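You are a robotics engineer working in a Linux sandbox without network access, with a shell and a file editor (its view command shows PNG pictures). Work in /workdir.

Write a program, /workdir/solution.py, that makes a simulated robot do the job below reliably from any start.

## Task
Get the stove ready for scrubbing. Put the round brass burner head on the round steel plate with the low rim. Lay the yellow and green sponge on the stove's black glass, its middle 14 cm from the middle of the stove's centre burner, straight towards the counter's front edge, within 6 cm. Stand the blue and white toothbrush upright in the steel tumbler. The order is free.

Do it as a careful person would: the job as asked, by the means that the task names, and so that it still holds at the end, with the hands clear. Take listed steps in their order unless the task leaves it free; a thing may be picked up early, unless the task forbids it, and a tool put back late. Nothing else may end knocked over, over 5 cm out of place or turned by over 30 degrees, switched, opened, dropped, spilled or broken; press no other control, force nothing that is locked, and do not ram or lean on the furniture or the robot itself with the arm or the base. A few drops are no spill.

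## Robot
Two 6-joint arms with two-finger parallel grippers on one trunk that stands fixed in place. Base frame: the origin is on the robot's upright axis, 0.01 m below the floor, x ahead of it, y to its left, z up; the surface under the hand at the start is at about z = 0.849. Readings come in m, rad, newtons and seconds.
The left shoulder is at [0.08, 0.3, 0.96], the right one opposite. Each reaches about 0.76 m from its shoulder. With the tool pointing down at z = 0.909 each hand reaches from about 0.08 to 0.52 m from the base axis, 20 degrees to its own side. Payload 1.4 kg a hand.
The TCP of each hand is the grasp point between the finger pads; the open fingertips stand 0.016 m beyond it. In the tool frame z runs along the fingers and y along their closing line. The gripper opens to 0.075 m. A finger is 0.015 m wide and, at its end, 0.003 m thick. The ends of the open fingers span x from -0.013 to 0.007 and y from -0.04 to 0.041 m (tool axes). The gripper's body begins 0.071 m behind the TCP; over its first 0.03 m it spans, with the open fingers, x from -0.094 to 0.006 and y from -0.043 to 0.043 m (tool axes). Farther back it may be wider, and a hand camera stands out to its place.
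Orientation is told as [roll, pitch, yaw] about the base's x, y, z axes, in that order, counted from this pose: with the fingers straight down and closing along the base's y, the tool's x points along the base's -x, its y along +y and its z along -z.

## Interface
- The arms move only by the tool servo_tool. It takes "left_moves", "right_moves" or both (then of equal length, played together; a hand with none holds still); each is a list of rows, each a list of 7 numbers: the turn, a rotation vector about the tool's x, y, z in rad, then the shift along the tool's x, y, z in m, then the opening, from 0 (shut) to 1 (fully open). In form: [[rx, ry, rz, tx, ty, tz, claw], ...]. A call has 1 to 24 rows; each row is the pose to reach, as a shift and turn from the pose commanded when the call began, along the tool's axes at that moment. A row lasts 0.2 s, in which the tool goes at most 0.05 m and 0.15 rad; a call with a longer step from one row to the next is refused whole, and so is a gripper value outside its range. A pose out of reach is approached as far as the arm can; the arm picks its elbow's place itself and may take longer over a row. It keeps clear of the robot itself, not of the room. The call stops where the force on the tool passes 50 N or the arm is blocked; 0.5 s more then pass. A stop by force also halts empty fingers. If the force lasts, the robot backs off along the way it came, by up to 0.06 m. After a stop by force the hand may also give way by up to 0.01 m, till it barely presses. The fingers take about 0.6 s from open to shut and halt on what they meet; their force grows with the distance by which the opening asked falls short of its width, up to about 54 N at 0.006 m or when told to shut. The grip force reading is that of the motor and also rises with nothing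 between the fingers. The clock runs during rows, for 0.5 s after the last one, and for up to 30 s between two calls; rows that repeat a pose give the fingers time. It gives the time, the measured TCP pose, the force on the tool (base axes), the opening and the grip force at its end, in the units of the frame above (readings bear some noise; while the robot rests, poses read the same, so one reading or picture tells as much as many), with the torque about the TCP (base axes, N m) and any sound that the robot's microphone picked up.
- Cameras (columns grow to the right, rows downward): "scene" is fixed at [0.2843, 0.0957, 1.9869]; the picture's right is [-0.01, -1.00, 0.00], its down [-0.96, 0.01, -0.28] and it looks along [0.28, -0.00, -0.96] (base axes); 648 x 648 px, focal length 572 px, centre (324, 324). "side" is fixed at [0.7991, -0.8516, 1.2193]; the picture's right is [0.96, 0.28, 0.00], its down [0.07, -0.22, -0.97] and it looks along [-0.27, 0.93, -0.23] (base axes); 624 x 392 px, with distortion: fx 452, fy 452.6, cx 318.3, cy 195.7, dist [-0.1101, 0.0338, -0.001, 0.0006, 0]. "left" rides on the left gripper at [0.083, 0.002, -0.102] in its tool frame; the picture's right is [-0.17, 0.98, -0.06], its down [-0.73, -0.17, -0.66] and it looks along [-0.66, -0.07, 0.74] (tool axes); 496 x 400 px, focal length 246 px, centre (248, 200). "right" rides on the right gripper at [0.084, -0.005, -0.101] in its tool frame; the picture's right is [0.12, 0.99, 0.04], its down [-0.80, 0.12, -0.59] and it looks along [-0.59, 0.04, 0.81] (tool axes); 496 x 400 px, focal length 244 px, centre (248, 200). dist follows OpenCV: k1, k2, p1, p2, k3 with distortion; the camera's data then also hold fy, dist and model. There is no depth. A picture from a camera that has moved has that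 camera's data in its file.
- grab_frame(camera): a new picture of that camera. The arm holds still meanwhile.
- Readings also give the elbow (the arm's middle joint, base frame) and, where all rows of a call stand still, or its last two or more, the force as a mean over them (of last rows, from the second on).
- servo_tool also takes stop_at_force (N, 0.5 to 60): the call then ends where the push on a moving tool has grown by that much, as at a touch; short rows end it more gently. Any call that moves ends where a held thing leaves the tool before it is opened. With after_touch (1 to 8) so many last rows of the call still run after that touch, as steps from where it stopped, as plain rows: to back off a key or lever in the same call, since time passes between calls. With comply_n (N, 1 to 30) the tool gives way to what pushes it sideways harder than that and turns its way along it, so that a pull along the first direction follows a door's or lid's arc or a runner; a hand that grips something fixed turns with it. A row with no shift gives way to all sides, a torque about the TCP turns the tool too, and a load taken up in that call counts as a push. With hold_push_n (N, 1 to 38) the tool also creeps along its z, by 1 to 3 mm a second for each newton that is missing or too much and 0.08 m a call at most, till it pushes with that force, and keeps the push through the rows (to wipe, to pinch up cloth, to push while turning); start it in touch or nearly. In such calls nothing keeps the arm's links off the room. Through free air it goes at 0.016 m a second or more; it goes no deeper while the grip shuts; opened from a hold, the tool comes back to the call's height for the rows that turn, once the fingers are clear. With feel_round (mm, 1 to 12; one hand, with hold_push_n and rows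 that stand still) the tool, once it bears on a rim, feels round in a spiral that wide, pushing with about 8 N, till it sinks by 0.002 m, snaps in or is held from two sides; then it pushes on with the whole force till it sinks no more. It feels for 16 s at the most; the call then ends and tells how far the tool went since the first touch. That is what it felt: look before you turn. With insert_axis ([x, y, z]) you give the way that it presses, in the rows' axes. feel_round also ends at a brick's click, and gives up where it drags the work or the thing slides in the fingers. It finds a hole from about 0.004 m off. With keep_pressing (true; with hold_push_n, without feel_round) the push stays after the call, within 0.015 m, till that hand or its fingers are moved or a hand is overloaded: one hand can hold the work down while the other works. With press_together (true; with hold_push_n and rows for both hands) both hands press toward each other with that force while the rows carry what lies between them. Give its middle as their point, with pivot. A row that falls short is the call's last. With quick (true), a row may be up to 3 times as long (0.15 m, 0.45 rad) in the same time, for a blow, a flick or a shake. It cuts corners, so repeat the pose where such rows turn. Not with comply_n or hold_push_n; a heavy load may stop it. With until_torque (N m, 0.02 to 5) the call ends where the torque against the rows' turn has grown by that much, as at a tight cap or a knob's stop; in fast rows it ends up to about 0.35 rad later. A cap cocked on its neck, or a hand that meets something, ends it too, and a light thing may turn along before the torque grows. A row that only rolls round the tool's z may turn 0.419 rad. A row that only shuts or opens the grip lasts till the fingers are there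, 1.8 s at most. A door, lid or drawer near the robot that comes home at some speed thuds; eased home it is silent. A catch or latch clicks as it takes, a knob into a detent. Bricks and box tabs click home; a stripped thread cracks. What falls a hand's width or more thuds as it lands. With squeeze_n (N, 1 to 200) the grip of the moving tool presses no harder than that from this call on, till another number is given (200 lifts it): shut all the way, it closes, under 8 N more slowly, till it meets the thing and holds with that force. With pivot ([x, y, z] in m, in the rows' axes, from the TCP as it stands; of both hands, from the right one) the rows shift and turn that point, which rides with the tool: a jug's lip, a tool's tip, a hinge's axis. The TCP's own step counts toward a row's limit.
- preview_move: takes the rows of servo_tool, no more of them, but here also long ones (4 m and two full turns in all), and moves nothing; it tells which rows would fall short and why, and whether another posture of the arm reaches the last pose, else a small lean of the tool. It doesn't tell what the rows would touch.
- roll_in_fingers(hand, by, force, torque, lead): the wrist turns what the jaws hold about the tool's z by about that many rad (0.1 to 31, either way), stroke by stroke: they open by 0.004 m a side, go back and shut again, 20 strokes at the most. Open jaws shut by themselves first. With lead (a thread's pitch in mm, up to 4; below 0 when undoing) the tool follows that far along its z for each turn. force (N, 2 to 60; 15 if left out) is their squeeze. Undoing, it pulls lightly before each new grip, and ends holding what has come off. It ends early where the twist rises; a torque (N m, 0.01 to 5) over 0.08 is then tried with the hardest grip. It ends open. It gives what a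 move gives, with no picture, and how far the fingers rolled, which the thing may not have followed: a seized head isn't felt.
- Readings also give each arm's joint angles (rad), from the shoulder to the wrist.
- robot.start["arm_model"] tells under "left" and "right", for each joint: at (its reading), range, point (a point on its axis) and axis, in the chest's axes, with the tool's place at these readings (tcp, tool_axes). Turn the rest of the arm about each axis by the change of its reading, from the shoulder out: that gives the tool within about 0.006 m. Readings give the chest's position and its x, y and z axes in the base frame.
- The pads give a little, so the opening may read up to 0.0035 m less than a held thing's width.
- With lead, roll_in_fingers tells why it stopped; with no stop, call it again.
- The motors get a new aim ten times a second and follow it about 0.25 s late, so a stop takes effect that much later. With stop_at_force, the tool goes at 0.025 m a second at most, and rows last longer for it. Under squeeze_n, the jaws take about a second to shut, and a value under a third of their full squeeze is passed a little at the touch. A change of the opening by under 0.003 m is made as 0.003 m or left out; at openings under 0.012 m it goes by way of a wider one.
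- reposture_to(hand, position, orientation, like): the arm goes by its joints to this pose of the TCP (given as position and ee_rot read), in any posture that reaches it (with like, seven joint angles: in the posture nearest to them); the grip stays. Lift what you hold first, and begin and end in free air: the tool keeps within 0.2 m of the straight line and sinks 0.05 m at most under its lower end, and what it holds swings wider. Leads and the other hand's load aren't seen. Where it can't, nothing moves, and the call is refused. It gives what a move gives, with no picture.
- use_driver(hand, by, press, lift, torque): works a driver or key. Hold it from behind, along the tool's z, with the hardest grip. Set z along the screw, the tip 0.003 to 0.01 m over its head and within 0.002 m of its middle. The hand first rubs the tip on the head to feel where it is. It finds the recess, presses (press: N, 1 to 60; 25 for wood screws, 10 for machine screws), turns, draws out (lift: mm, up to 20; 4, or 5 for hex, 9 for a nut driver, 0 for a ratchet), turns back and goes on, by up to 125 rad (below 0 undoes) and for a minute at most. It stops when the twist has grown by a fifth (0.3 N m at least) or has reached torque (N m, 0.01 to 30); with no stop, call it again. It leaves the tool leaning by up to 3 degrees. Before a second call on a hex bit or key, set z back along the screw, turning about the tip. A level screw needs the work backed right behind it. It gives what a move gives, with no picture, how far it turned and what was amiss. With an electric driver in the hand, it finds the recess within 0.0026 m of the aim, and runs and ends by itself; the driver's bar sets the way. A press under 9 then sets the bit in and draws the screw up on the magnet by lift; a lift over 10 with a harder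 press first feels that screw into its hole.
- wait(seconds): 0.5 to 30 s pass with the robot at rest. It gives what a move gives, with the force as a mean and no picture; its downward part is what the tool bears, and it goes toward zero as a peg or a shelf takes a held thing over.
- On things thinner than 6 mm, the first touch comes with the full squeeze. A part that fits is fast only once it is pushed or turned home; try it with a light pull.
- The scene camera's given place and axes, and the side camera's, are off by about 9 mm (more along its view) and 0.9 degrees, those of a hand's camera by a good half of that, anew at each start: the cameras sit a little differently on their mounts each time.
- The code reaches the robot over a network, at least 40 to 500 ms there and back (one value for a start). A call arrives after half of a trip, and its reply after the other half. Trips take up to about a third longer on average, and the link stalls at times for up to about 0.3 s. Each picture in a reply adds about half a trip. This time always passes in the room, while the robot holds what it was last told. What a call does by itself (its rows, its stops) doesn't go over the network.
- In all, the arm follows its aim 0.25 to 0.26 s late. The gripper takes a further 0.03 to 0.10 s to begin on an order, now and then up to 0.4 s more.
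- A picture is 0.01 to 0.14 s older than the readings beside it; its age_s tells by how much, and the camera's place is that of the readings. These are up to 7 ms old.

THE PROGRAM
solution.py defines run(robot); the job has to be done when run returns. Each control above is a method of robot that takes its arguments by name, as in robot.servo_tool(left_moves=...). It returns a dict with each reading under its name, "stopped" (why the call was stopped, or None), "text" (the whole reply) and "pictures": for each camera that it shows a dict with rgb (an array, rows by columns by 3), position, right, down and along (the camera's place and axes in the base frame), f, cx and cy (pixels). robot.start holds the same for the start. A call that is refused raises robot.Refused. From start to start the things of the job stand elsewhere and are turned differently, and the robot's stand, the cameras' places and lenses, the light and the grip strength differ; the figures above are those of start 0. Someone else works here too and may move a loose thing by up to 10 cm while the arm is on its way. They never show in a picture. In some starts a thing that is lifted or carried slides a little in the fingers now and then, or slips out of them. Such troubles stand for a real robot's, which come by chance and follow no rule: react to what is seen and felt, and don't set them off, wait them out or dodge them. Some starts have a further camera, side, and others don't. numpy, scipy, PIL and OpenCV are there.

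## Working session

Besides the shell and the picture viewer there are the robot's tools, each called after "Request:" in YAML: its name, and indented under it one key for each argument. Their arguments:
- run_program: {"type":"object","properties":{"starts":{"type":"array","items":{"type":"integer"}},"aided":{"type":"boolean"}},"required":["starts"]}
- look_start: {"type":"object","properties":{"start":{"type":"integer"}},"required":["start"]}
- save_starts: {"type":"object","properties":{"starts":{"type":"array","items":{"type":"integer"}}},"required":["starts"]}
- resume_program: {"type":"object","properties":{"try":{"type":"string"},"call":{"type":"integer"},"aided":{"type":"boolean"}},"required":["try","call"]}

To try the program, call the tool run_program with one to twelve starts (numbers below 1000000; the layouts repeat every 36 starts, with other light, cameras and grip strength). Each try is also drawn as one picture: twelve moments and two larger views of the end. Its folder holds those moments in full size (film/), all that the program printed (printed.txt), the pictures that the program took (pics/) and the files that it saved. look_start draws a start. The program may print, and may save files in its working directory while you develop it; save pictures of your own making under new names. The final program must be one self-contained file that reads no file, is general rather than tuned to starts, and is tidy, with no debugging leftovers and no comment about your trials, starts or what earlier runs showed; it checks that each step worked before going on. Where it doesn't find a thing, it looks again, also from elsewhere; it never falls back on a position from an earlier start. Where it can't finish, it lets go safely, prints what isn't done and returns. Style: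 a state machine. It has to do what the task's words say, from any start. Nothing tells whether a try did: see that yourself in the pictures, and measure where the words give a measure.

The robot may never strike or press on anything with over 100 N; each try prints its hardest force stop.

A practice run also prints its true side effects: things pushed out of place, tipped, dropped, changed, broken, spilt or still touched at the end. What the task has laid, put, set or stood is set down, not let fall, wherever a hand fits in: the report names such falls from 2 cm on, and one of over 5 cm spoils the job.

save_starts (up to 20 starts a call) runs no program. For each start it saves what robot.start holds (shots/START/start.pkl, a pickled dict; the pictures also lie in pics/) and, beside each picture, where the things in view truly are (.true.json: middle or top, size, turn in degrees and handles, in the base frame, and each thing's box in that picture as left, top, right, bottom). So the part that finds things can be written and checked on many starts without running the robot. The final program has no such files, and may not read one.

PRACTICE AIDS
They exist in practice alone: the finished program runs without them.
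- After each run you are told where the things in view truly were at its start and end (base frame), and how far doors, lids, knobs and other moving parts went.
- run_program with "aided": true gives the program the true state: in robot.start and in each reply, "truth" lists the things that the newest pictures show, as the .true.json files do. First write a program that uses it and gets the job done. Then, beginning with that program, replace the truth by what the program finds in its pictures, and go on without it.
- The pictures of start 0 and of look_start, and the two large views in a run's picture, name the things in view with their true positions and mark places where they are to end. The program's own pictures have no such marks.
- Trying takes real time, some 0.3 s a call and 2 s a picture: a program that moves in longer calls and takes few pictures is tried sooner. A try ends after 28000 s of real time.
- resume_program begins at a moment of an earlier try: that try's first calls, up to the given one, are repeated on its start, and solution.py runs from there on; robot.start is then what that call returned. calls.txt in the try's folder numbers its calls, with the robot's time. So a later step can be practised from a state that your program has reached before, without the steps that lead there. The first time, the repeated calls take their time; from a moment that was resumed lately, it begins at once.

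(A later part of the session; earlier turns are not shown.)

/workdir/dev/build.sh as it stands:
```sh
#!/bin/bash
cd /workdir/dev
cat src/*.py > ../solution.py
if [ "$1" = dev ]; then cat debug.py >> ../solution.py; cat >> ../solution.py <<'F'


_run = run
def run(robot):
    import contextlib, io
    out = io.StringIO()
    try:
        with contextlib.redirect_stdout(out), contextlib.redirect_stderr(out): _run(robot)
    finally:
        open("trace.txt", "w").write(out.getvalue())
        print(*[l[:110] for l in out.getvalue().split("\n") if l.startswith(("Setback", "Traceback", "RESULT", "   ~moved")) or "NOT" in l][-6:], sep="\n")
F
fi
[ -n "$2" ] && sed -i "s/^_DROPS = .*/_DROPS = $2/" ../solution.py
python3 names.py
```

```bash
cd /workdir/dev; grep -n "" ../runs/036_start126/trace.txt | cut -c1-170 | grep -v "follow\|found\|settle" | awk '/plan toothbrush/{f=1} f' | head -64
```

```text
96:   plan toothbrush ('cost 3.68', 'right', 'tilt 20', 'x 0.019', 'q', array([-26.,  48.,  65.,  49.,  -9., -25.]), 'skew 0 lean 0', 'stop', array([ 475.7, -397.8,  859.
97:   calib right [ 0.   0.3  0.2  1.3  1.4 -1.2] mount [ 4.5  4.2 10. ] counter 0.8418 [0.846, 0.96] ties 135 stove [-10.3  -7.3] goal [740.4  33.8 941.8] edge 6.4
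98:SURVEY [call 123 t 397 cpu 67]
100:CHOOSE [call 124 t 397 cpu 72]
101:   plan toothbrush ('cost 3.58', 'right', 'tilt 20', 'x 0.019', 'q', array([-27.,  45.,  71.,  47.,  -9., -25.]), 'skew 0 lean 0', 'stop', array([ 505.2, -546. ,  858
102:APPROACH [call 124 t 397 cpu 73]
103:   sight True [-3.4  1. ] ['0.88', '0.31']
104:   aim True misfit 0.65 scale 0.979 err [ 4.5 -0.2 -9.1] yaw -1
107:CHOOSE [call 130 t 419 cpu 75]
108:   plan toothbrush ('cost 3.60', 'right', 'tilt 20', 'x 0.019', 'q', array([-26.,  48.,  66.,  48.,  -9., -25.]), 'skew 0 lean 0', 'stop', array([ 505.2, -546. ,  858
109:APPROACH [call 130 t 419 cpu 75]
110:   aim True misfit 0.44 scale 0.991 err [  5.7  -0.7 -11.3] yaw -1
113:ALIGN [call 134 t 422 cpu 76]
115:   aim True misfit 0.82 scale 0.996 err [ 15.1   2.5 -12.7] yaw -1
117:   aim True misfit 0.76 scale 1.002 err [ 13.3   2.7 -11.9] yaw -0
118:GRASP [call 140 t 429 cpu 76]
119:   touch 9.6 miss [3.5 0.7 9.6] z: 870.3/2 864.7/3 864.5/5 864.2/9 864.2/8 863.9/9 864.5/2
120:Setback: the fingers don't get down beside the toothbrush
121:RECOVER [call 147 t 436 cpu 76]
122:SURVEY [call 148 t 438 cpu 76]
124:CHOOSE [call 150 t 442 cpu 81]
125:   plan toothbrush ('cost 3.82', 'right', 'tilt 20', 'x 0.019', 'q', array([-26.,  44.,  72.,  45.,  -5., -14.]), 'skew -11 lean 0', 'stop', array([ 505.2, -546. ,  8
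126:APPROACH [call 150 t 442 cpu 82]
127:   sight True [-3.4  1. ] ['0.88', '0.32']
128:   aim True misfit 0.49 scale 0.983 err [-0.9 -0.5 -7. ] yaw -1
131:ALIGN [call 156 t 454 cpu 83]
133:   aim True misfit 0.92 scale 0.990 err [  8.9  -1.5 -10.4] yaw -0
135:   aim True misfit 1.07 scale 0.998 err [ 12.8   0.9 -11.3] yaw 0
136:GRASP [call 163 t 462 cpu 83]
137:   touch 8.9 miss [ 3.2 -0.1  9.3] z: 873.6/1 864.7/5 864.5/6 864.3/6 864.0/8 863.8/9 864.7/4
138:   shut 1 0.0108 19.6
139:TRANSPORT [call 172 t 474 cpu 83]
140:   target [ 505.2 -546.   858.9] tilt 20 q [-31.  55.  50.  67. -18. -67.] room 0.031
143:SET_DOWN [call 174 t 479 cpu 85]
145:   touch 3.3 miss [0.8 0.6 3.5] z: 878.2/1 874.1/1 867.1/1 865.8/3 865.3/5 865.6/-1
146:SURVEY [call 182 t 489 cpu 85]
148:CHOOSE [call 184 t 493 cpu 90]
149:   plan toothbrush ('cost 0.66', 'right', 'tilt -8', 'x 0.037', 'q', array([-42.,  53.,  57.,  69.,  -8.,  97.]), 'skew 0 lean 0', 'stop', None)
150:APPROACH [call 184 t 493 cpu 90]
151:   sight True [-3.4  1. ] ['0.86', '0.32']
152:   aim True misfit 0.52 scale 1.010 err [-4.3 -0.6 -1.5] yaw -1
155:ALIGN [call 190 t 509 cpu 91]
157:   aim True misfit 0.32 scale 0.995 err [-4.5 -1.3 -2.8] yaw -1
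158:GRASP [call 193 t 513 cpu 92]
159:   touch 1.1 miss [-1.4 -0.5  1.3] z: 885.1/1 874.4/2 870.9/2 867.6/2 865.7/4 865.6/6 865.3/7 865.7/3
160:   shut 3 0.0081 5.2
161:TRANSPORT [call 205 t 528 cpu 92]
162:   target [ 590.2 -406.6  977.4] tilt 75 q [-12.  18. 118. -31.  -0.  -0.] room 0.034
163:   shifted False misfit 0.62 assumed err [0.9 2.6 4. ] yaw -2 tilt 88/83 ('| swing -3', 'slide', array([ 3.3, -0.2,  6.4]))
166:SET_DOWN [call 209 t 538 cpu 94]
168:   touch 6.8 miss [ 6.8 -0.1  1.6] z: 1088.8/4 1081.6/3 1071.7/3 1061.5/2 1050.9/3 1041.5/3 1030.1/3 1020.5/2 1009.9/2 1001.6/2 997.5/2 993.9/2 992.2/3 992.4/-0
169:   handle shows False
170:SURVEY [call 226 t 557 cpu 94]
172:CHOOSE [call 228 t 562 cpu 100]
173:   plan burner head ('cost 2.45', 'right', 'tilt 36', 'x -0.004', 'q', array([15., 57., 53., 36., 11., 16.]), 'skew -17 lean 0', 'stop', None)
174:APPROACH [call 228 t 562 cpu 101]
175:   aim True misfit 0.19 scale 0.995 err [-5.7 -3.1  1.6] tilt 180/0
178:CHOOSE [call 232 t 576 cpu 103]
179:   plan burner head ('cost 1.63', 'right', 'tilt 36', 'x -0.004', 'q', array([13., 57., 52., 35.,  0.,  0.]), 'skew 0 lean 0', 'stop', None)
180:APPROACH [call 232 t 576 cpu 103]
181:   aim True misfit 0.10 scale 0.997 err [-3.9 -4.1  1.9] tilt 180/0
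184:ALIGN [call 236 t 580 cpu 104]
186:   aim True misfit 1.01 scale 0.990 err [ 0.9 -4.   0.4] tilt 180/0
187:CHOOSE [call 239 t 584 cpu 104]
```

```bash
cd /workdir/dev; ./build.sh; awk 'length>120' ../solution.py; grep -n -i "truth\|open(\|pickle\|imwrite\|trial\|debug\|start [0-9]\|TODO" ../solution.py; grep -n "print(" ../solution.py; python3 -m pyflakes ../solution.py 2>/dev/null; wc ../solution.py; cp ../solution.py solution_v2.py
```

```text
1548:                print("Setback:", setback)
1578:        print("The stove or the counter's edge is not to be seen.")
1819:            print("The hands are not clear:", setback)
1828:            print(f"The {thing.name} is {'' if thing.done() else 'NOT '}{thing.place}.")
  1995  11605 103227 ../solution.py
```

Request:
run_program:
  starts: [200,201,202,203,204,205]

```text
start 200: the program ran to its end; ended at 259 s after 159 calls; force stops 0; side effects: none; picture: runs/037_start200/film.png
truly, at the start (base frame, m): small burner head middle [0.744, 0.46, 0.951], turned -73.0 degrees; steel plate middle [0.482, 0.276, 0.852], turned -4.0 degrees; sponge middle [0.527, 0.483, 0.856]; gas stove middle [0.892, 0.507, 0.896], turned -73.0 degrees; old toothbrush middle [0.397, -0.026, 0.848], turned 93.0 degrees; steel tumbler middle [0.545, -0.001, 0.886], turned 145.0 degrees; top stove unit pan drawer middle [0.574, 0.313, 0.72], slid to 0.0 (shut 0.0, open 0.475); medium burner knob middle [0.704, 0.377, 0.899], turned to 0.0 degrees (shut 0.0, open 170.0); small burner knob middle [0.684, 0.44, 0.899], turned to 0.0 degrees (shut 0.0, open 170.0); large burner knob middle [0.665, 0.503, 0.899], turned to 0.0 degrees (shut 0.0, open 170.0); pan support middle [0.712, -0.427, 0.865], turned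 -7.0 degrees; lighter button middle [0.694, -0.568, 0.85], slid to -0.0 (shut 0.0, open 0.016); middle stove unit pan drawer middle [0.568, 0.313, 0.484], slid to 0.0 (shut 0.0, open 0.475); gas lighter middle [0.701, -0.663, 0.85], turned -86.0 degrees
truly, at the end (base frame, m): small burner head middle [0.465, 0.276, 0.855], turned -87.0 degrees; steel plate middle [0.482, 0.276, 0.852], turned -4.0 degrees; sponge middle [0.767, 0.502, 0.956]; gas stove middle [0.892, 0.507, 0.896], turned -73.0 degrees; old toothbrush middle [0.564, 0.01, 0.93], turned 25.0 degrees; steel tumbler middle [0.545, -0.001, 0.886], turned 144.0 degrees
truly, parts that move: top stove unit pan drawer slides from 0 (shut) to 475 (open) mm: 0 at the start, 0 to 0 on the way, 0 at the end; medium burner knob turns from 0 (shut) to 170 (open) degrees: 0 at the start, 0 to 0 on the way, 0 at the end; small burner knob turns from 0 (shut) to 170 (open) degrees: 0 at the start, 0 to 0 on the way, 0 at the end; large burner knob turns from 0 (shut) to 170 (open) degrees: 0 at the start, 0 to 0 on the way, 0 at the end; lighter button slides from 0 (shut) to 16 (open) mm: -0 at the start, -0 to -0 on the way, -0 at the end; middle stove unit pan drawer slides from 0 (shut) to 475 (open) mm: 0 at the start, 0 to 0 on the way, 0 at the end
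The burner head is on the plate.
The sponge is on the glass before the centre burner.
The toothbrush is upright in the tumbler.

start 201: the program ran to its end; ended at 261 s after 159 calls; force stops 0; side effects: none; picture: runs/037_start201/film.png
truly, at the start (base frame, m): small burner head middle [0.701, 0.376, 0.96], turned -85.0 degrees; steel plate middle [0.409, 0.125, 0.861], turned 120.0 degrees; sponge middle [0.507, 0.359, 0.864]; gas stove middle [0.855, 0.39, 0.905], turned -85.0 degrees; old toothbrush middle [0.325, -0.242, 0.857], turned 94.0 degrees; steel tumbler middle [0.526, -0.091, 0.894], turned -169.0 degrees; top stove unit pan drawer middle [0.525, 0.186, 0.729], slid to 0.0 (shut 0.0, open 0.475); medium burner knob middle [0.643, 0.303, 0.908], turned to 0.0 degrees (shut 0.0, open 170.0); small burner knob middle [0.638, 0.369, 0.908], turned to 0.0 degrees (shut 0.0, open 170.0); large burner knob middle [0.632, 0.434, 0.908], turned to 0.0 degrees (shut 0.0, open 170.0); pan support middle [0.598, -0.546, 0.874], turned -107.0 degrees; pan support middle [0.786, -0.398, 0.874], turned -161.0 degrees; pan support middle [0.797, -0.209, 0.874], turned -82.0 degrees; middle stove unit pan drawer middle [0.519, 0.186, 0.493], slid to 0.0 (shut 0.0, open 0.475); medium burner drip tray middle [0.796, 0.14, 0.946], turned -85.0 degrees
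truly, at the end (base frame, m): small burner head middle [0.394, 0.133, 0.864], turned -121.0 degrees; steel plate middle [0.409, 0.125, 0.861], turned 120.0 degrees; sponge middle [0.733, 0.391, 0.964]; gas stove middle [0.855, 0.39, 0.905], turned -85.0 degrees; old toothbrush middle [0.546, -0.082, 0.947], turned 32.0 degrees; steel tumbler middle [0.526, -0.091, 0.894], turned -169.0 degrees
truly, parts that move: top stove unit pan drawer slides from 0 (shut) to 475 (open) mm: 0 at the start, 0 to 0 on the way, 0 at the end; medium burner knob turns from 0 (shut) to 170 (open) degrees: 0 at the start, 0 to 0 on the way, 0 at the end; small burner knob turns from 0 (shut) to 170 (open) degrees: 0 at the start, 0 to 0 on the way, 0 at the end; large burner knob turns from 0 (shut) to 170 (open) degrees: 0 at the start, 0 to 0 on the way, 0 at the end; middle stove unit pan drawer slides from 0 (shut) to 475 (open) mm: 0 at the start, 0 to 0 on the way, 0 at the end; lighter button slides from 0 (shut) to 16 (open) mm: -0 at the start, -0 to -0 on the way, -0 at the end
The burner head is on the plate.
The sponge is on the glass before the centre burner.
The toothbrush is upright in the tumbler.

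start 202: the program ran to its end; ended at 311 s after 198 calls; force stops 0; side effects: none; picture: runs/037_start202/film.png
truly, at the start (base frame, m): small burner head middle [0.723, 0.121, 0.948], turned -85.0 degrees; steel plate middle [0.509, -0.065, 0.849], turned -72.0 degrees; sponge middle [0.436, 0.167, 0.852]; gas stove middle [0.878, 0.136, 0.893], turned -85.0 degrees; old toothbrush middle [0.512, -0.399, 0.844], turned 13.0 degrees; steel tumbler middle [0.513, -0.323, 0.882], turned -172.0 degrees; large burner knob middle [0.655, 0.179, 0.896], turned to 0.0 degrees (shut 0.0, open 170.0); small burner knob middle [0.661, 0.113, 0.896], turned to 0.0 degrees (shut 0.0, open 170.0); medium burner knob middle [0.667, 0.048, 0.896], turned to 0.0 degrees (shut 0.0, open 170.0); large burner drip tray middle [0.776, 0.369, 0.934], turned -85.0 degrees; top stove unit pan drawer middle [0.637, -0.009, 0.716], slid to 0.0 (shut 0.0, open 0.475); right vessel cupboard door middle [0.406, 0.406, 0.451], turned to 0.0 degrees (shut 0.0, open 108.0)
truly, at the end (base frame, m): small burner head middle [0.495, -0.053, 0.852], turned -116.0 degrees; steel plate middle [0.509, -0.065, 0.849], turned -72.0 degrees; sponge middle [0.759, 0.128, 0.952]; gas stove middle [0.878, 0.136, 0.893], turned -85.0 degrees; old toothbrush middle [0.536, -0.321, 0.926], turned 5.0 degrees; steel tumbler middle [0.514, -0.323, 0.882], turned -172.0 degrees
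truly, parts that move: large burner knob turns from 0 (shut) to 170 (open) degrees: 0 at the start, 0 to 0 on the way, 0 at the end; small burner knob turns from 0 (shut) to 170 (open) degrees: 0 at the start, 0 to 0 on the way, 0 at the end; medium burner knob turns from 0 (shut) to 170 (open) degrees: 0 at the start, 0 to 0 on the way, 0 at the end; top stove unit pan drawer slides from 0 (shut) to 475 (open) mm: 0 at the start, 0 to 0 on the way, 0 at the end; right vessel cupboard door turns from 0 (shut) to 108 (open) degrees: 0 at the start, 0 to 0 on the way, 0 at the end; middle stove unit pan drawer slides from 0 (shut) to 475 (open) mm: 0 at the start, 0 to 0 on the way, 0 at the end
The burner head is on the plate.
The sponge is on the glass before the centre burner.
The toothbrush is upright in the tumbler.

start 203: the program ran to its end; ended at 344 s after 198 calls; force stops 0; side effects: none; picture: runs/037_start203/film.png
truly, at the start (base frame, m): small burner head middle [0.731, 0.207, 0.952], turned -83.0 degrees; steel plate middle [0.44, -0.001, 0.853], turned -99.0 degrees; sponge middle [0.492, 0.237, 0.857]; gas stove middle [0.885, 0.227, 0.897], turned -83.0 degrees; old toothbrush middle [0.366, -0.234, 0.849], turned 90.0 degrees; steel tumbler middle [0.492, -0.247, 0.887], turned 60.0 degrees; large burner knob middle [0.661, 0.263, 0.9], turned to 0.0 degrees (shut 0.0, open 170.0); small burner knob middle [0.669, 0.197, 0.9], turned to 0.0 degrees (shut 0.0, open 170.0); medium burner knob middle [0.677, 0.132, 0.9], turned to 0.0 degrees (shut 0.0, open 170.0); top stove unit pan drawer middle [0.564, 0.065, 0.721], slid to 0.0 (shut 0.0, open 0.475); large burner drip tray middle [0.776, 0.456, 0.939], turned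 -83.0 degrees
truly, at the end (base frame, m): small burner head middle [0.425, 0.008, 0.856], turned -113.0 degrees; steel plate middle [0.441, -0.001, 0.853], turned -99.0 degrees; sponge middle [0.772, 0.219, 0.957]; gas stove middle [0.885, 0.227, 0.897], turned -83.0 degrees; old toothbrush middle [0.514, -0.243, 0.931], turned 18.0 degrees; steel tumbler middle [0.492, -0.247, 0.887], turned 60.0 degrees
truly, parts that move: large burner knob turns from 0 (shut) to 170 (open) degrees: 0 at the start, 0 to 0 on the way, 0 at the end; small burner knob turns from 0 (shut) to 170 (open) degrees: 0 at the start, 0 to 0 on the way, 0 at the end; medium burner knob turns from 0 (shut) to 170 (open) degrees: 0 at the start, 0 to 0 on the way, 0 at the end; top stove unit pan drawer slides from 0 (shut) to 475 (open) mm: 0 at the start, 0 to 0 on the way, 0 at the end; middle stove unit pan drawer slides from 0 (shut) to 475 (open) mm: 0 at the start, 0 to 0 on the way, 0 at the end
The burner head is on the plate.
The sponge is on the glass before the centre burner.
The toothbrush is upright in the tumbler.

start 204: the program ran to its end; ended at 295 s after 185 calls; force stops 0; side effects: none; picture: runs/037_start204/film.png
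truly, at the start (base frame, m): small burner head middle [0.716, 0.391, 0.96], turned -96.0 degrees; steel plate middle [0.442, 0.201, 0.861], turned -92.0 degrees; sponge middle [0.58, 0.431, 0.864]; gas stove middle [0.871, 0.377, 0.905], turned -96.0 degrees; old toothbrush middle [0.434, -0.132, 0.856], turned 70.0 degrees; steel tumbler middle [0.564, -0.083, 0.894], turned -114.0 degrees; pan support middle [0.582, -0.421, 0.874], turned -49.0 degrees; top stove unit pan drawer middle [0.591, 0.268, 0.728], slid to 0.0 (shut 0.0, open 0.475); medium burner knob middle [0.646, 0.33, 0.908], turned to 0.0 degrees (shut 0.0, open 170.0); small burner knob middle [0.653, 0.396, 0.908], turned to 0.0 degrees (shut 0.0, open 170.0); large burner knob middle [0.659, 0.461, 0.908], turned to 0.0 degrees (shut 0.0, open 170.0); gas regulator knob middle [0.557, -0.196, 0.619], turned to 0.0 degrees (shut 0.0, open 90.0); lighter button middle [0.554, -0.621, 0.859], slid to -0.0 (shut 0.0, open 0.016); pan support middle [0.787, -0.339, 0.874], turned -75.0 degrees; medium burner drip tray middle [0.766, 0.142, 0.946], turned -96.0 degrees; gas lighter middle [0.545, -0.715, 0.859], turned -96.0 degrees
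truly, at the end (base frame, m): small burner head middle [0.43, 0.215, 0.864], turned -122.0 degrees; steel plate middle [0.442, 0.201, 0.861], turned -92.0 degrees; sponge middle [0.757, 0.39, 0.964]; gas stove middle [0.871, 0.377, 0.905], turned -96.0 degrees; old toothbrush middle [0.582, -0.072, 0.938], turned 32.0 degrees; steel tumbler middle [0.563, -0.083, 0.894], turned -114.0 degrees
truly, parts that move: top stove unit pan drawer slides from 0 (shut) to 475 (open) mm: 0 at the start, 0 to 0 on the way, 0 at the end; medium burner knob turns from 0 (shut) to 170 (open) degrees: 0 at the start, 0 to 0 on the way, 0 at the end; small burner knob turns from 0 (shut) to 170 (open) degrees: 0 at the start, 0 to 0 on the way, 0 at the end; large burner knob turns from 0 (shut) to 170 (open) degrees: 0 at the start, 0 to 0 on the way, 0 at the end; gas regulator knob turns from 0 (shut) to 90 (open) degrees: 0 at the start, 0 to 0 on the way, 0 at the end; lighter button slides from 0 (shut) to 16 (open) mm: -0 at the start, -0 to -0 on the way, -0 at the end; middle stove unit pan drawer slides from 0 (shut) to 475 (open) mm: 0 at the start, 0 to 0 on the way, 0 at the end
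The burner head is on the plate.
The sponge is on the glass before the centre burner.
The toothbrush is upright in the tumbler.

start 205: the program ran to its end; ended at 282 s after 182 calls; force stops 0; side effects: none; picture: runs/037_start205/film.png
truly, at the start (base frame, m): small burner head middle [0.787, 0.287, 0.96], turned -82.0 degrees; steel plate middle [0.522, 0.053, 0.861], turned 24.0 degrees; sponge middle [0.597, 0.351, 0.864]; gas stove middle [0.94, 0.31, 0.905], turned -82.0 degrees; old toothbrush middle [0.494, -0.259, 0.856], turned 154.0 degrees; steel tumbler middle [0.539, -0.168, 0.894], turned -85.0 degrees; large burner knob middle [0.715, 0.342, 0.908], turned to 0.0 degrees (shut 0.0, open 170.0); small burner knob middle [0.724, 0.276, 0.908], turned to 0.0 degrees (shut 0.0, open 170.0); medium burner knob middle [0.733, 0.211, 0.908], turned to 0.0 degrees (shut 0.0, open 170.0); top stove unit pan drawer middle [0.659, 0.129, 0.728], slid to 0.0 (shut 0.0, open 0.475); pan support middle [0.744, -0.577, 0.874], turned -42.0 degrees
truly, at the end (base frame, m): small burner head middle [0.487, 0.05, 0.864], turned -115.0 degrees; steel plate middle [0.522, 0.053, 0.861], turned 24.0 degrees; sponge middle [0.816, 0.314, 0.964]; gas stove middle [0.94, 0.31, 0.905], turned -82.0 degrees; old toothbrush middle [0.56, -0.161, 0.938], turned 25.0 degrees; steel tumbler middle [0.539, -0.168, 0.894], turned -85.0 degrees
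truly, parts that move: large burner knob turns from 0 (shut) to 170 (open) degrees: 0 at the start, 0 to 0 on the way, 0 at the end; small burner knob turns from 0 (shut) to 170 (open) degrees: 0 at the start, 0 to 0 on the way, 0 at the end; medium burner knob turns from 0 (shut) to 170 (open) degrees: 0 at the start, 0 to 0 on the way, 0 at the end; top stove unit pan drawer slides from 0 (shut) to 475 (open) mm: 0 at the start, 0 to 0 on the way, 0 at the end; middle stove unit pan drawer slides from 0 (shut) to 475 (open) mm: 0 at the start, 0 to 0 on the way, 0 at the end
The burner head is on the plate.
The sponge is on the glass before the centre burner.
The toothbrush is upright in the tumbler.
```

Request:
run_program:
  starts: [206,207,208,209,210,211,212,213]

```text
start 206: the program ran to its end; ended at 563 s after 277 calls; force stops 0; side effects: none; picture: runs/038_start206/film.png
truly, at the start (base frame, m): small burner head middle [0.656, -0.107, 0.952], turned -92.0 degrees; steel plate middle [0.442, -0.327, 0.853], turned 172.0 degrees; sponge middle [0.518, -0.052, 0.856]; gas stove middle [0.812, -0.113, 0.897], turned -92.0 degrees; old toothbrush middle [0.382, -0.517, 0.849], turned 170.0 degrees; steel tumbler middle [0.453, -0.65, 0.886], turned -115.0 degrees; medium burner knob middle [0.59, -0.173, 0.9], turned to 0.0 degrees (shut 0.0, open 170.0); small burner knob middle [0.593, -0.107, 0.9], turned to 0.0 degrees (shut 0.0, open 170.0); large burner knob middle [0.596, -0.041, 0.9], turned to 0.0 degrees (shut 0.0, open 170.0); medium burner drip tray middle [0.721, -0.353, 0.938], turned -92.0 degrees; large burner drip tray middle [0.741, 0.131, 0.938], turned -92.0 degrees; basin of soapy water middle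 [0.704, 0.571, 0.882], turned -92.0 degrees
truly, at the end (base frame, m): small burner head middle [0.438, -0.326, 0.856], turned -102.0 degrees; steel plate middle [0.442, -0.327, 0.853], turned 172.0 degrees; sponge middle [0.689, -0.104, 0.956]; gas stove middle [0.812, -0.113, 0.897], turned -92.0 degrees; old toothbrush middle [0.469, -0.665, 0.939], turned -49.0 degrees; steel tumbler middle [0.453, -0.65, 0.886], turned -115.0 degrees
truly, parts that move: medium burner knob turns from 0 (shut) to 170 (open) degrees: 0 at the start, 0 to 0 on the way, 0 at the end; small burner knob turns from 0 (shut) to 170 (open) degrees: 0 at the start, 0 to 0 on the way, 0 at the end; large burner knob turns from 0 (shut) to 170 (open) degrees: 0 at the start, 0 to 0 on the way, 0 at the end; top stove unit pan drawer slides from 0 (shut) to 475 (open) mm: 0 at the start, 0 to 0 on the way, 0 at the end
Setback: the right arm stopped short (stopped in row 5 (right hand): the held thing left the tool; the commanded pose is now the measured one)
Setback: the right arm stopped short (stopped in row 9 (right hand): the held thing left the tool; the commanded pose is now the measured one)
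Setback: the right arm stopped short (stopped in row 9 (right hand): the held thing left the tool; the commanded pose is now the measured one)
The burner head is on the plate.
The sponge is on the glass before the centre burner.
The toothbrush is upright in the tumbler.

start 207: the program ran to its end; ended at 267 s after 165 calls; force stops 0; side effects: none; picture: runs/038_start207/film.png
truly, at the start (base frame, m): small burner head middle [0.728, -0.01, 0.952], turned -97.0 degrees; steel plate middle [0.478, -0.207, 0.853], turned -106.0 degrees; sponge middle [0.43, 0.037, 0.856]; gas stove middle [0.882, -0.027, 0.897], turned -97.0 degrees; old toothbrush middle [0.355, -0.536, 0.848], turned -135.0 degrees; steel tumbler middle [0.496, -0.417, 0.886], turned -77.0 degrees; top stove unit pan drawer middle [0.601, -0.131, 0.72], slid to 0.0 (shut 0.0, open 0.475); medium burner knob middle [0.657, -0.07, 0.9], turned to 0.0 degrees (shut 0.0, open 170.0); large burner knob middle [0.673, 0.061, 0.9], turned to 0.0 degrees (shut 0.0, open 170.0); medium burner drip tray middle [0.774, -0.26, 0.938], turned -97.0 degrees; small burner knob middle [0.665, -0.005, 0.9], turned to 0.0 degrees (shut 0.0, open 170.0); right vessel cupboard door middle [0.454, 0.321, 0.455], turned to 0.0 degrees (shut 0.0, open 108.0); large burner drip tray middle [0.831, 0.221, 0.938], turned -97.0 degrees
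truly, at the end (base frame, m): small burner head middle [0.445, -0.2, 0.856], turned -115.0 degrees; steel plate middle [0.478, -0.207, 0.853], turned -106.0 degrees; sponge middle [0.752, -0.025, 0.956]; gas stove middle [0.882, -0.027, 0.897], turned -97.0 degrees; old toothbrush middle [0.534, -0.519, 0.939], turned -42.0 degrees; steel tumbler middle [0.514, -0.508, 0.886], turned -79.0 degrees
truly, parts that move: top stove unit pan drawer slides from 0 (shut) to 475 (open) mm: 0 at the start, 0 to 0 on the way, 0 at the end; medium burner knob turns from 0 (shut) to 170 (open) degrees: 0 at the start, 0 to 0 on the way, 0 at the end; large burner knob turns from 0 (shut) to 170 (open) degrees: 0 at the start, 0 to 0 on the way, 0 at the end; small burner knob turns from 0 (shut) to 170 (open) degrees: 0 at the start, 0 to 0 on the way, 0 at the end; right vessel cupboard door turns from 0 (shut) to 108 (open) degrees: 0 at the start, 0 to 0 on the way, 0 at the end; middle stove unit pan drawer slides from 0 (shut) to 475 (open) mm: 0 at the start, 0 to 0 on the way, 0 at the end
The burner head is on the plate.
The sponge is on the glass before the centre burner.
The toothbrush is upright in the tumbler.

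start 208: the program ran to its end; ended at 284 s after 169 calls; force stops 0; side effects: none; picture: runs/038_start208/film.png
truly, at the start (base frame, m): small burner head middle [0.643, 0.486, 0.95], turned -86.0 degrees; steel plate middle [0.454, 0.291, 0.851], turned 179.0 degrees; sponge middle [0.43, 0.512, 0.854]; gas stove middle [0.798, 0.498, 0.895], turned -86.0 degrees; old toothbrush middle [0.343, -0.059, 0.846], turned -84.0 degrees; steel tumbler middle [0.465, -0.024, 0.884], turned 83.0 degrees; pan support middle [0.673, -0.436, 0.864], turned -66.0 degrees; lighter button middle [0.652, -0.538, 0.849], slid to -0.0 (shut 0.0, open 0.016); large burner knob middle [0.576, 0.546, 0.898], turned to 0.0 degrees (shut 0.0, open 170.0); gas lighter middle [0.659, -0.633, 0.849], turned -86.0 degrees; small burner knob middle [0.58, 0.48, 0.898], turned to 0.0 degrees (shut 0.0, open 170.0); medium burner knob middle [0.584, 0.414, 0.898], turned to 0.0 degrees (shut 0.0, open 170.0)
truly, at the end (base frame, m): small burner head middle [0.461, 0.285, 0.854], turned -107.0 degrees; steel plate middle [0.454, 0.291, 0.851], turned 179.0 degrees; sponge middle [0.678, 0.487, 0.954]; gas stove middle [0.798, 0.498, 0.895], turned -86.0 degrees; old toothbrush middle [0.483, -0.01, 0.937], turned 49.0 degrees; steel tumbler middle [0.466, -0.023, 0.884], turned 82.0 degrees
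truly, parts that move: lighter button slides from 0 (shut) to 16 (open) mm: -0 at the start, -0 to -0 on the way, -0 at the end; large burner knob turns from 0 (shut) to 170 (open) degrees: 0 at the start, 0 to 0 on the way, 0 at the end; small burner knob turns from 0 (shut) to 170 (open) degrees: 0 at the start, 0 to 0 on the way, 0 at the end; medium burner knob turns from 0 (shut) to 170 (open) degrees: 0 at the start, 0 to 0 on the way, 0 at the end; top stove unit pan drawer slides from 0 (shut) to 475 (open) mm: 0 at the start, 0 to 0 on the way, 0 at the end
The burner head is on the plate.
The sponge is on the glass before the centre burner.
The toothbrush is upright in the tumbler.

start 209: the program ran to its end; ended at 337 s after 205 calls; force stops 0; side effects: none; picture: runs/038_start209/film.png
truly, at the start (base frame, m): small burner head middle [0.734, 0.021, 0.947], turned -94.0 degrees; steel plate middle [0.484, -0.164, 0.848], turned -169.0 degrees; sponge middle [0.601, 0.052, 0.851]; gas stove middle [0.889, 0.011, 0.892], turned -94.0 degrees; old toothbrush middle [0.404, -0.435, 0.843], turned -5.0 degrees; steel tumbler middle [0.573, -0.447, 0.881], turned 27.0 degrees; top stove unit pan drawer middle [0.612, -0.105, 0.715], slid to 0.0 (shut 0.0, open 0.475); large burner knob middle [0.676, 0.09, 0.894], turned to 0.0 degrees (shut 0.0, open 170.0); medium burner knob middle [0.666, -0.042, 0.894], turned to 0.0 degrees (shut 0.0, open 170.0); small burner knob middle [0.671, 0.024, 0.894], turned to 0.0 degrees (shut 0.0, open 170.0); medium burner drip tray middle [0.791, -0.227, 0.933], turned -94.0 degrees; large burner drip tray middle [0.827, 0.257, 0.933], turned -94.0 degrees; right vessel cupboard door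 middle [0.446, 0.34, 0.45], turned to 0.0 degrees (shut 0.0, open 108.0)
truly, at the end (base frame, m): small burner head middle [0.462, -0.152, 0.851], turned -124.0 degrees; steel plate middle [0.484, -0.164, 0.848], turned -169.0 degrees; sponge middle [0.763, 0.028, 0.951]; gas stove middle [0.889, 0.011, 0.892], turned -94.0 degrees; old toothbrush middle [0.595, -0.454, 0.925], turned -15.0 degrees; steel tumbler middle [0.574, -0.447, 0.881], turned 27.0 degrees
truly, parts that move: top stove unit pan drawer slides from 0 (shut) to 475 (open) mm: 0 at the start, 0 to 0 on the way, 0 at the end; large burner knob turns from 0 (shut) to 170 (open) degrees: 0 at the start, 0 to 0 on the way, 0 at the end; medium burner knob turns from 0 (shut) to 170 (open) degrees: 0 at the start, 0 to 0 on the way, 0 at the end; small burner knob turns from 0 (shut) to 170 (open) degrees: 0 at the start, 0 to 0 on the way, 0 at the end; right vessel cupboard door turns from 0 (shut) to 108 (open) degrees: 0 at the start, 0 to 0 on the way, 0 at the end; middle stove unit pan drawer slides from 0 (shut) to 475 (open) mm: 0 at the start, 0 to 0 on the way, 0 at the end
The burner head is on the plate.
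The sponge is on the glass before the centre burner.
The toothbrush is upright in the tumbler.

start 210: the program ran to its end; ended at 313 s after 183 calls; force stops 0; side effects: none; picture: runs/038_start210/film.png
truly, at the start (base frame, m): small burner head middle [0.655, 0.377, 0.95], turned -92.0 degrees; steel plate middle [0.429, 0.178, 0.851], turned 97.0 degrees; sponge middle [0.46, 0.399, 0.854]; gas stove middle [0.81, 0.372, 0.895], turned -92.0 degrees; old toothbrush middle [0.347, -0.21, 0.846], turned -117.0 degrees; steel tumbler middle [0.5, -0.087, 0.884], turned 40.0 degrees; pan support middle [0.593, -0.458, 0.864], turned -63.0 degrees; lighter button middle [0.558, -0.643, 0.849], slid to -0.0 (shut 0.0, open 0.016); large burner knob middle [0.594, 0.443, 0.898], turned to 0.0 degrees (shut 0.0, open 170.0); pan support middle [0.796, -0.159, 0.864], turned -84.0 degrees; small burner knob middle [0.592, 0.377, 0.898], turned to 0.0 degrees (shut 0.0, open 170.0); pan support middle [0.804, -0.433, 0.864], turned -100.0 degrees; gas lighter middle [0.554, -0.739, 0.849], turned -92.0 degrees
truly, at the end (base frame, m): small burner head middle [0.438, 0.173, 0.854], turned -120.0 degrees; steel plate middle [0.429, 0.178, 0.851], turned 97.0 degrees; sponge middle [0.707, 0.377, 0.954]; gas stove middle [0.81, 0.372, 0.895], turned -92.0 degrees; old toothbrush middle [0.52, -0.075, 0.936], turned 28.0 degrees; steel tumbler middle [0.5, -0.087, 0.884], turned 39.0 degrees
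truly, parts that move: lighter button slides from 0 (shut) to 16 (open) mm: -0 at the start, -0 to -0 on the way, -0 at the end; large burner knob turns from 0 (shut) to 170 (open) degrees: 0 at the start, 0 to 0 on the way, 0 at the end; small burner knob turns from 0 (shut) to 170 (open) degrees: 0 at the start, 0 to 0 on the way, 0 at the end; medium burner knob turns from 0 (shut) to 170 (open) degrees: 0 at the start, 0 to 0 on the way, 0 at the end; top stove unit pan drawer slides from 0 (shut) to 475 (open) mm: 0 at the start, 0 to 0 on the way, 0 at the end
Setback: the right arm stopped short (stopped in row 4 (right hand): the held thing left the tool; the commanded pose is now the measured one)
The burner head is on the plate.
The sponge is on the glass before the centre burner.
The toothbrush is upright in the tumbler.

start 211: the program ran to its end; ended at 273 s after 181 calls; force stops 0; side effects: none; picture: runs/038_start211/film.png
truly, at the start (base frame, m): small burner head middle [0.711, 0.172, 0.946], turned -86.0 degrees; steel plate middle [0.484, -0.061, 0.847], turned -4.0 degrees; sponge middle [0.454, 0.16, 0.851]; gas stove middle [0.866, 0.185, 0.891], turned -86.0 degrees; old toothbrush middle [0.43, -0.284, 0.843], turned -60.0 degrees; steel tumbler middle [0.603, -0.262, 0.88], turned -74.0 degrees; large burner knob middle [0.643, 0.231, 0.894], turned to 0.0 degrees (shut 0.0, open 170.0); small burner knob middle [0.648, 0.165, 0.894], turned to 0.0 degrees (shut 0.0, open 170.0); medium burner knob middle [0.653, 0.099, 0.894], turned to 0.0 degrees (shut 0.0, open 170.0); top stove unit pan drawer middle [0.61, 0.028, 0.715], slid to 0.0 (shut 0.0, open 0.475); large burner drip tray middle [0.767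, 0.419, 0.933], turned -86.0 degrees
truly, at the end (base frame, m): small burner head middle [0.473, -0.052, 0.85], turned -115.0 degrees; steel plate middle [0.484, -0.061, 0.847], turned -4.0 degrees; sponge middle [0.75, 0.173, 0.951]; gas stove middle [0.866, 0.185, 0.891], turned -86.0 degrees; old toothbrush middle [0.609, -0.347, 0.924], turned 7.0 degrees; steel tumbler middle [0.587, -0.349, 0.88], turned -73.0 degrees
truly, parts that move: large burner knob turns from 0 (shut) to 170 (open) degrees: 0 at the start, 0 to 0 on the way, 0 at the end; small burner knob turns from 0 (shut) to 170 (open) degrees: 0 at the start, 0 to 0 on the way, 0 at the end; medium burner knob turns from 0 (shut) to 170 (open) degrees: 0 at the start, 0 to 0 on the way, 0 at the end; top stove unit pan drawer slides from 0 (shut) to 475 (open) mm: 0 at the start, 0 to 0 on the way, 0 at the end; middle stove unit pan drawer slides from 0 (shut) to 475 (open) mm: 0 at the start, 0 to 0 on the way, 0 at the end
The burner head is on the plate.
The sponge is on the glass before the centre burner.
The toothbrush is upright in the tumbler.

start 212: the program ran to its end; ended at 280 s after 166 calls; force stops 0; side effects: none; picture: runs/038_start212/film.png
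truly, at the start (base frame, m): small burner head middle [0.693, 0.289, 0.959], turned -84.0 degrees; steel plate middle [0.454, 0.05, 0.86], turned 101.0 degrees; sponge middle [0.54, 0.316, 0.863]; gas stove middle [0.847, 0.306, 0.904], turned -84.0 degrees; old toothbrush middle [0.447, -0.317, 0.855], turned 95.0 degrees; steel tumbler middle [0.532, -0.296, 0.893], turned -152.0 degrees; large burner knob middle [0.624, 0.346, 0.907], turned to 0.0 degrees (shut 0.0, open 170.0); small burner knob middle [0.63, 0.28, 0.907], turned to 0.0 degrees (shut 0.0, open 170.0); medium burner knob middle [0.637, 0.214, 0.907], turned to 0.0 degrees (shut 0.0, open 170.0); top stove unit pan drawer middle [0.596, 0.143, 0.727], slid to 0.0 (shut 0.0, open 0.475); large burner drip tray middle [0.743, 0.537, 0.945], turned -84.0 degrees
truly, at the end (base frame, m): small burner head middle [0.453, 0.047, 0.863], turned -112.0 degrees; steel plate middle [0.454, 0.05, 0.86], turned 101.0 degrees; sponge middle [0.728, 0.291, 0.963]; gas stove middle [0.847, 0.306, 0.904], turned -84.0 degrees; old toothbrush middle [0.554, -0.296, 0.937], turned 8.0 degrees; steel tumbler middle [0.532, -0.296, 0.893], turned -153.0 degrees
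truly, parts that move: large burner knob turns from 0 (shut) to 170 (open) degrees: 0 at the start, 0 to 0 on the way, 0 at the end; small burner knob turns from 0 (shut) to 170 (open) degrees: 0 at the start, 0 to 0 on the way, 0 at the end; medium burner knob turns from 0 (shut) to 170 (open) degrees: 0 at the start, 0 to 0 on the way, 0 at the end; top stove unit pan drawer slides from 0 (shut) to 475 (open) mm: 0 at the start, 0 to 0 on the way, 0 at the end; middle stove unit pan drawer slides from 0 (shut) to 475 (open) mm: 0 at the start, 0 to 0 on the way, 0 at the end
The burner head is on the plate.
The sponge is on the glass before the centre burner.
The toothbrush is upright in the tumbler.

start 213: the program ran to its end; ended at 318 s after 197 calls; force stops 0; side effects: none; picture: runs/038_start213/film.png
truly, at the start (base frame, m): small burner head middle [0.778, 0.193, 0.942], turned -108.0 degrees; steel plate middle [0.475, 0.045, 0.843], turned 94.0 degrees; sponge middle [0.549, 0.254, 0.846]; gas stove middle [0.926, 0.145, 0.887], turned -108.0 degrees; old toothbrush middle [0.364, -0.265, 0.838], turned -85.0 degrees; steel tumbler middle [0.535, -0.19, 0.876], turned 147.0 degrees; small burner knob middle [0.717, 0.21, 0.89], turned to 0.0 degrees (shut 0.0, open 170.0); medium burner knob middle [0.697, 0.148, 0.89], turned to 0.0 degrees (shut 0.0, open 170.0); large burner knob middle [0.738, 0.273, 0.89], turned to 0.0 degrees (shut 0.0, open 170.0); top stove unit pan drawer middle [0.595, 0.051, 0.71], slid to 0.0 (shut 0.0, open 0.475); pan support middle [0.613, -0.614, 0.856], turned -62.0 degrees; pan support middle [0.832, -0.365, 0.856], turned -87.0 degrees; medium burner drip tray middle [0.774, -0.062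, 0.928], turned -108.0 degrees
truly, at the end (base frame, m): small burner head middle [0.438, 0.041, 0.846], turned -101.0 degrees; steel plate middle [0.475, 0.045, 0.843], turned 94.0 degrees; sponge middle [0.796, 0.153, 0.946]; gas stove middle [0.926, 0.145, 0.887], turned -108.0 degrees; old toothbrush middle [0.556, -0.185, 0.92], turned 15.0 degrees; steel tumbler middle [0.535, -0.19, 0.876], turned 147.0 degrees
truly, parts that move: small burner knob turns from 0 (shut) to 170 (open) degrees: 0 at the start, 0 to 0 on the way, 0 at the end; medium burner knob turns from 0 (shut) to 170 (open) degrees: 0 at the start, 0 to 0 on the way, 0 at the end; large burner knob turns from 0 (shut) to 170 (open) degrees: 0 at the start, 0 to 0 on the way, 0 at the end; top stove unit pan drawer slides from 0 (shut) to 475 (open) mm: 0 at the start, 0 to 0 on the way, 0 at the end
The burner head is on the plate.
The sponge is on the glass before the centre burner.
The toothbrush is upright in the tumbler.
```

View /workdir/runs/037_start205/film.png

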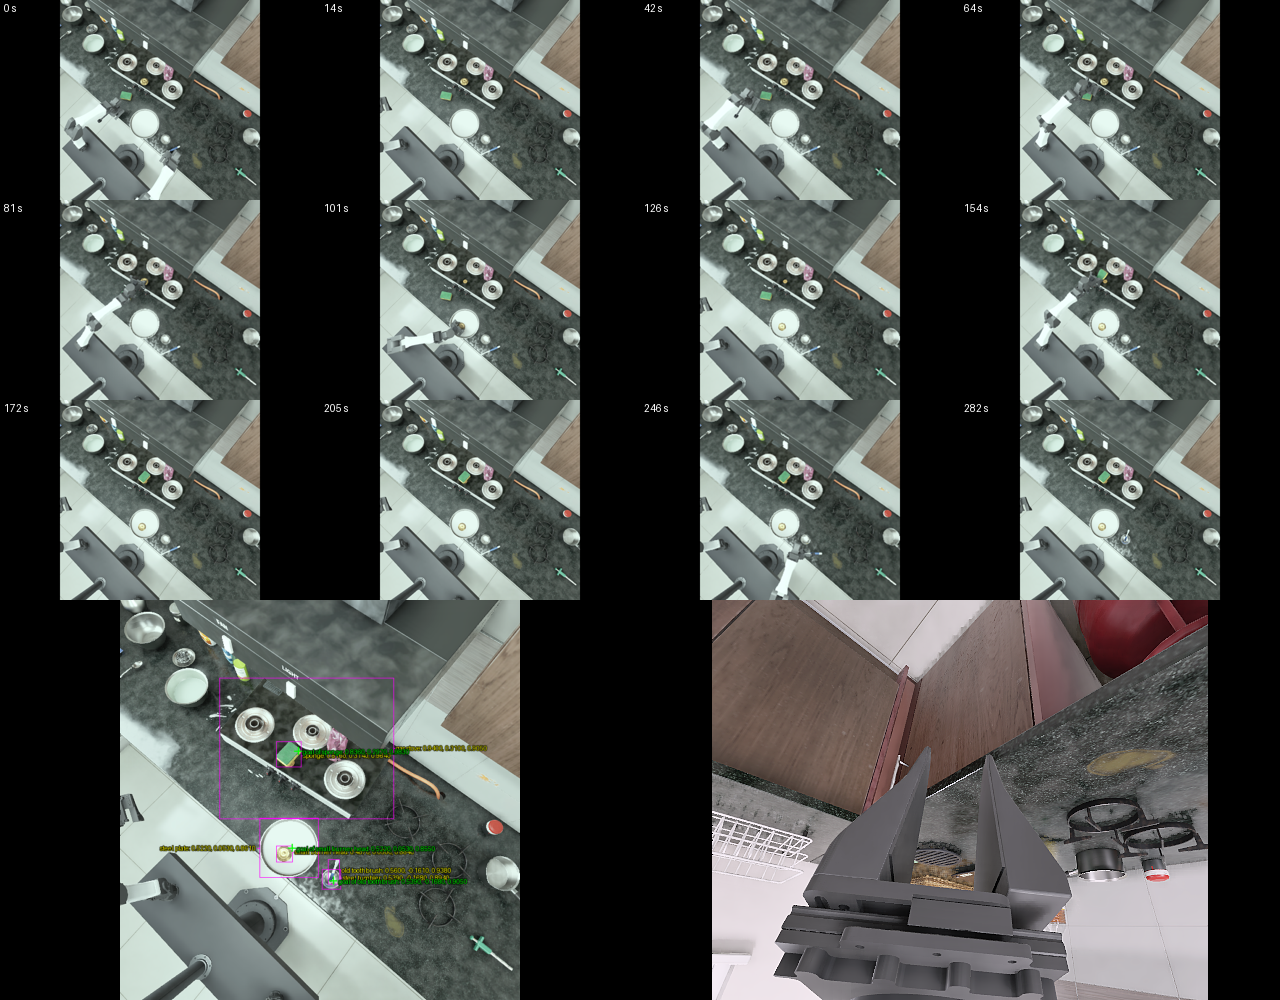

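```bash
cd /workdir/dev; cmp ../solution.py solution_v2.py && echo same; grep -n "RESULT" -B12 debug.py | grep -i "burner\|goal\|stove" ; for s in 206 210; do echo == $s; grep -n -B2 -A1 reposture ../runs/038_start$s/calls.txt | cut -d- -f2- | cut -d: -f2- | tr '\n' ';'; echo; done; ls ../runs/038_start207/pics | grep scene | grep png | tr '\n' ' '; echo; ls ../runs/038_start211/pics | grep scene | grep png | tr '\n' ' '
```

```text
same
151-    if "gas stove" in _T and k.edge is not None:
152-        st = _T["gas stove"]; burner = np.array(st["centre"]) + level(np.radians(st["yaw"] + 90)) * .034; c = lambda n: np.array(_T[n]["centre"])
153:        print("RESULT head %.0f z%.0f t%s | sponge %.0f b%.0f z%.0f | brush %.0f z%.0f t%s tumbler t%s" % (1000 * apart(c("small burner head"), c("steel plate")), 1000 * (c("small burner head") - c("steel plate"))[2], _T["small burner head"].get("tilt"),
== 206
1 2.4 s servo_tool;2 3.6 s reposture_to;3 6.1 s servo_tool;4 7.3 s reposture_to;5 7.7 s grab_frame;-;54 117.1 s servo_tool;55 119.1 s servo_tool;56 120.2 s reposture_to;57 126.0 s servo_tool;-;89 183.0 s servo_tool;90 184.9 s servo_tool;91 186.1 s reposture_to;92 191.9 s servo_tool;-;231 477.0 s servo_tool;232 479.0 s servo_tool;233 480.2 s reposture_to;234 484.6 s servo_tool;
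== 210
1 2.0 s servo_tool;2 2.9 s reposture_to;3 5.1 s servo_tool;4 6.0 s reposture_to;5 6.1 s grab_frame;-;136 236.3 s servo_tool;137 237.9 s servo_tool;138 238.8 s reposture_to;139 242.6 s servo_tool;
000_scene.png 006_scene.png 010_scene.png 011_scene.png 035_scene.png 042_scene.png 043_scene.png 047_scene.png 084_scene.png 097_scene.png 103_scene.png 121_scene.png 133_scene.png 140_scene.png 147_scene.png 169_scene.png 190_scene.png 
```

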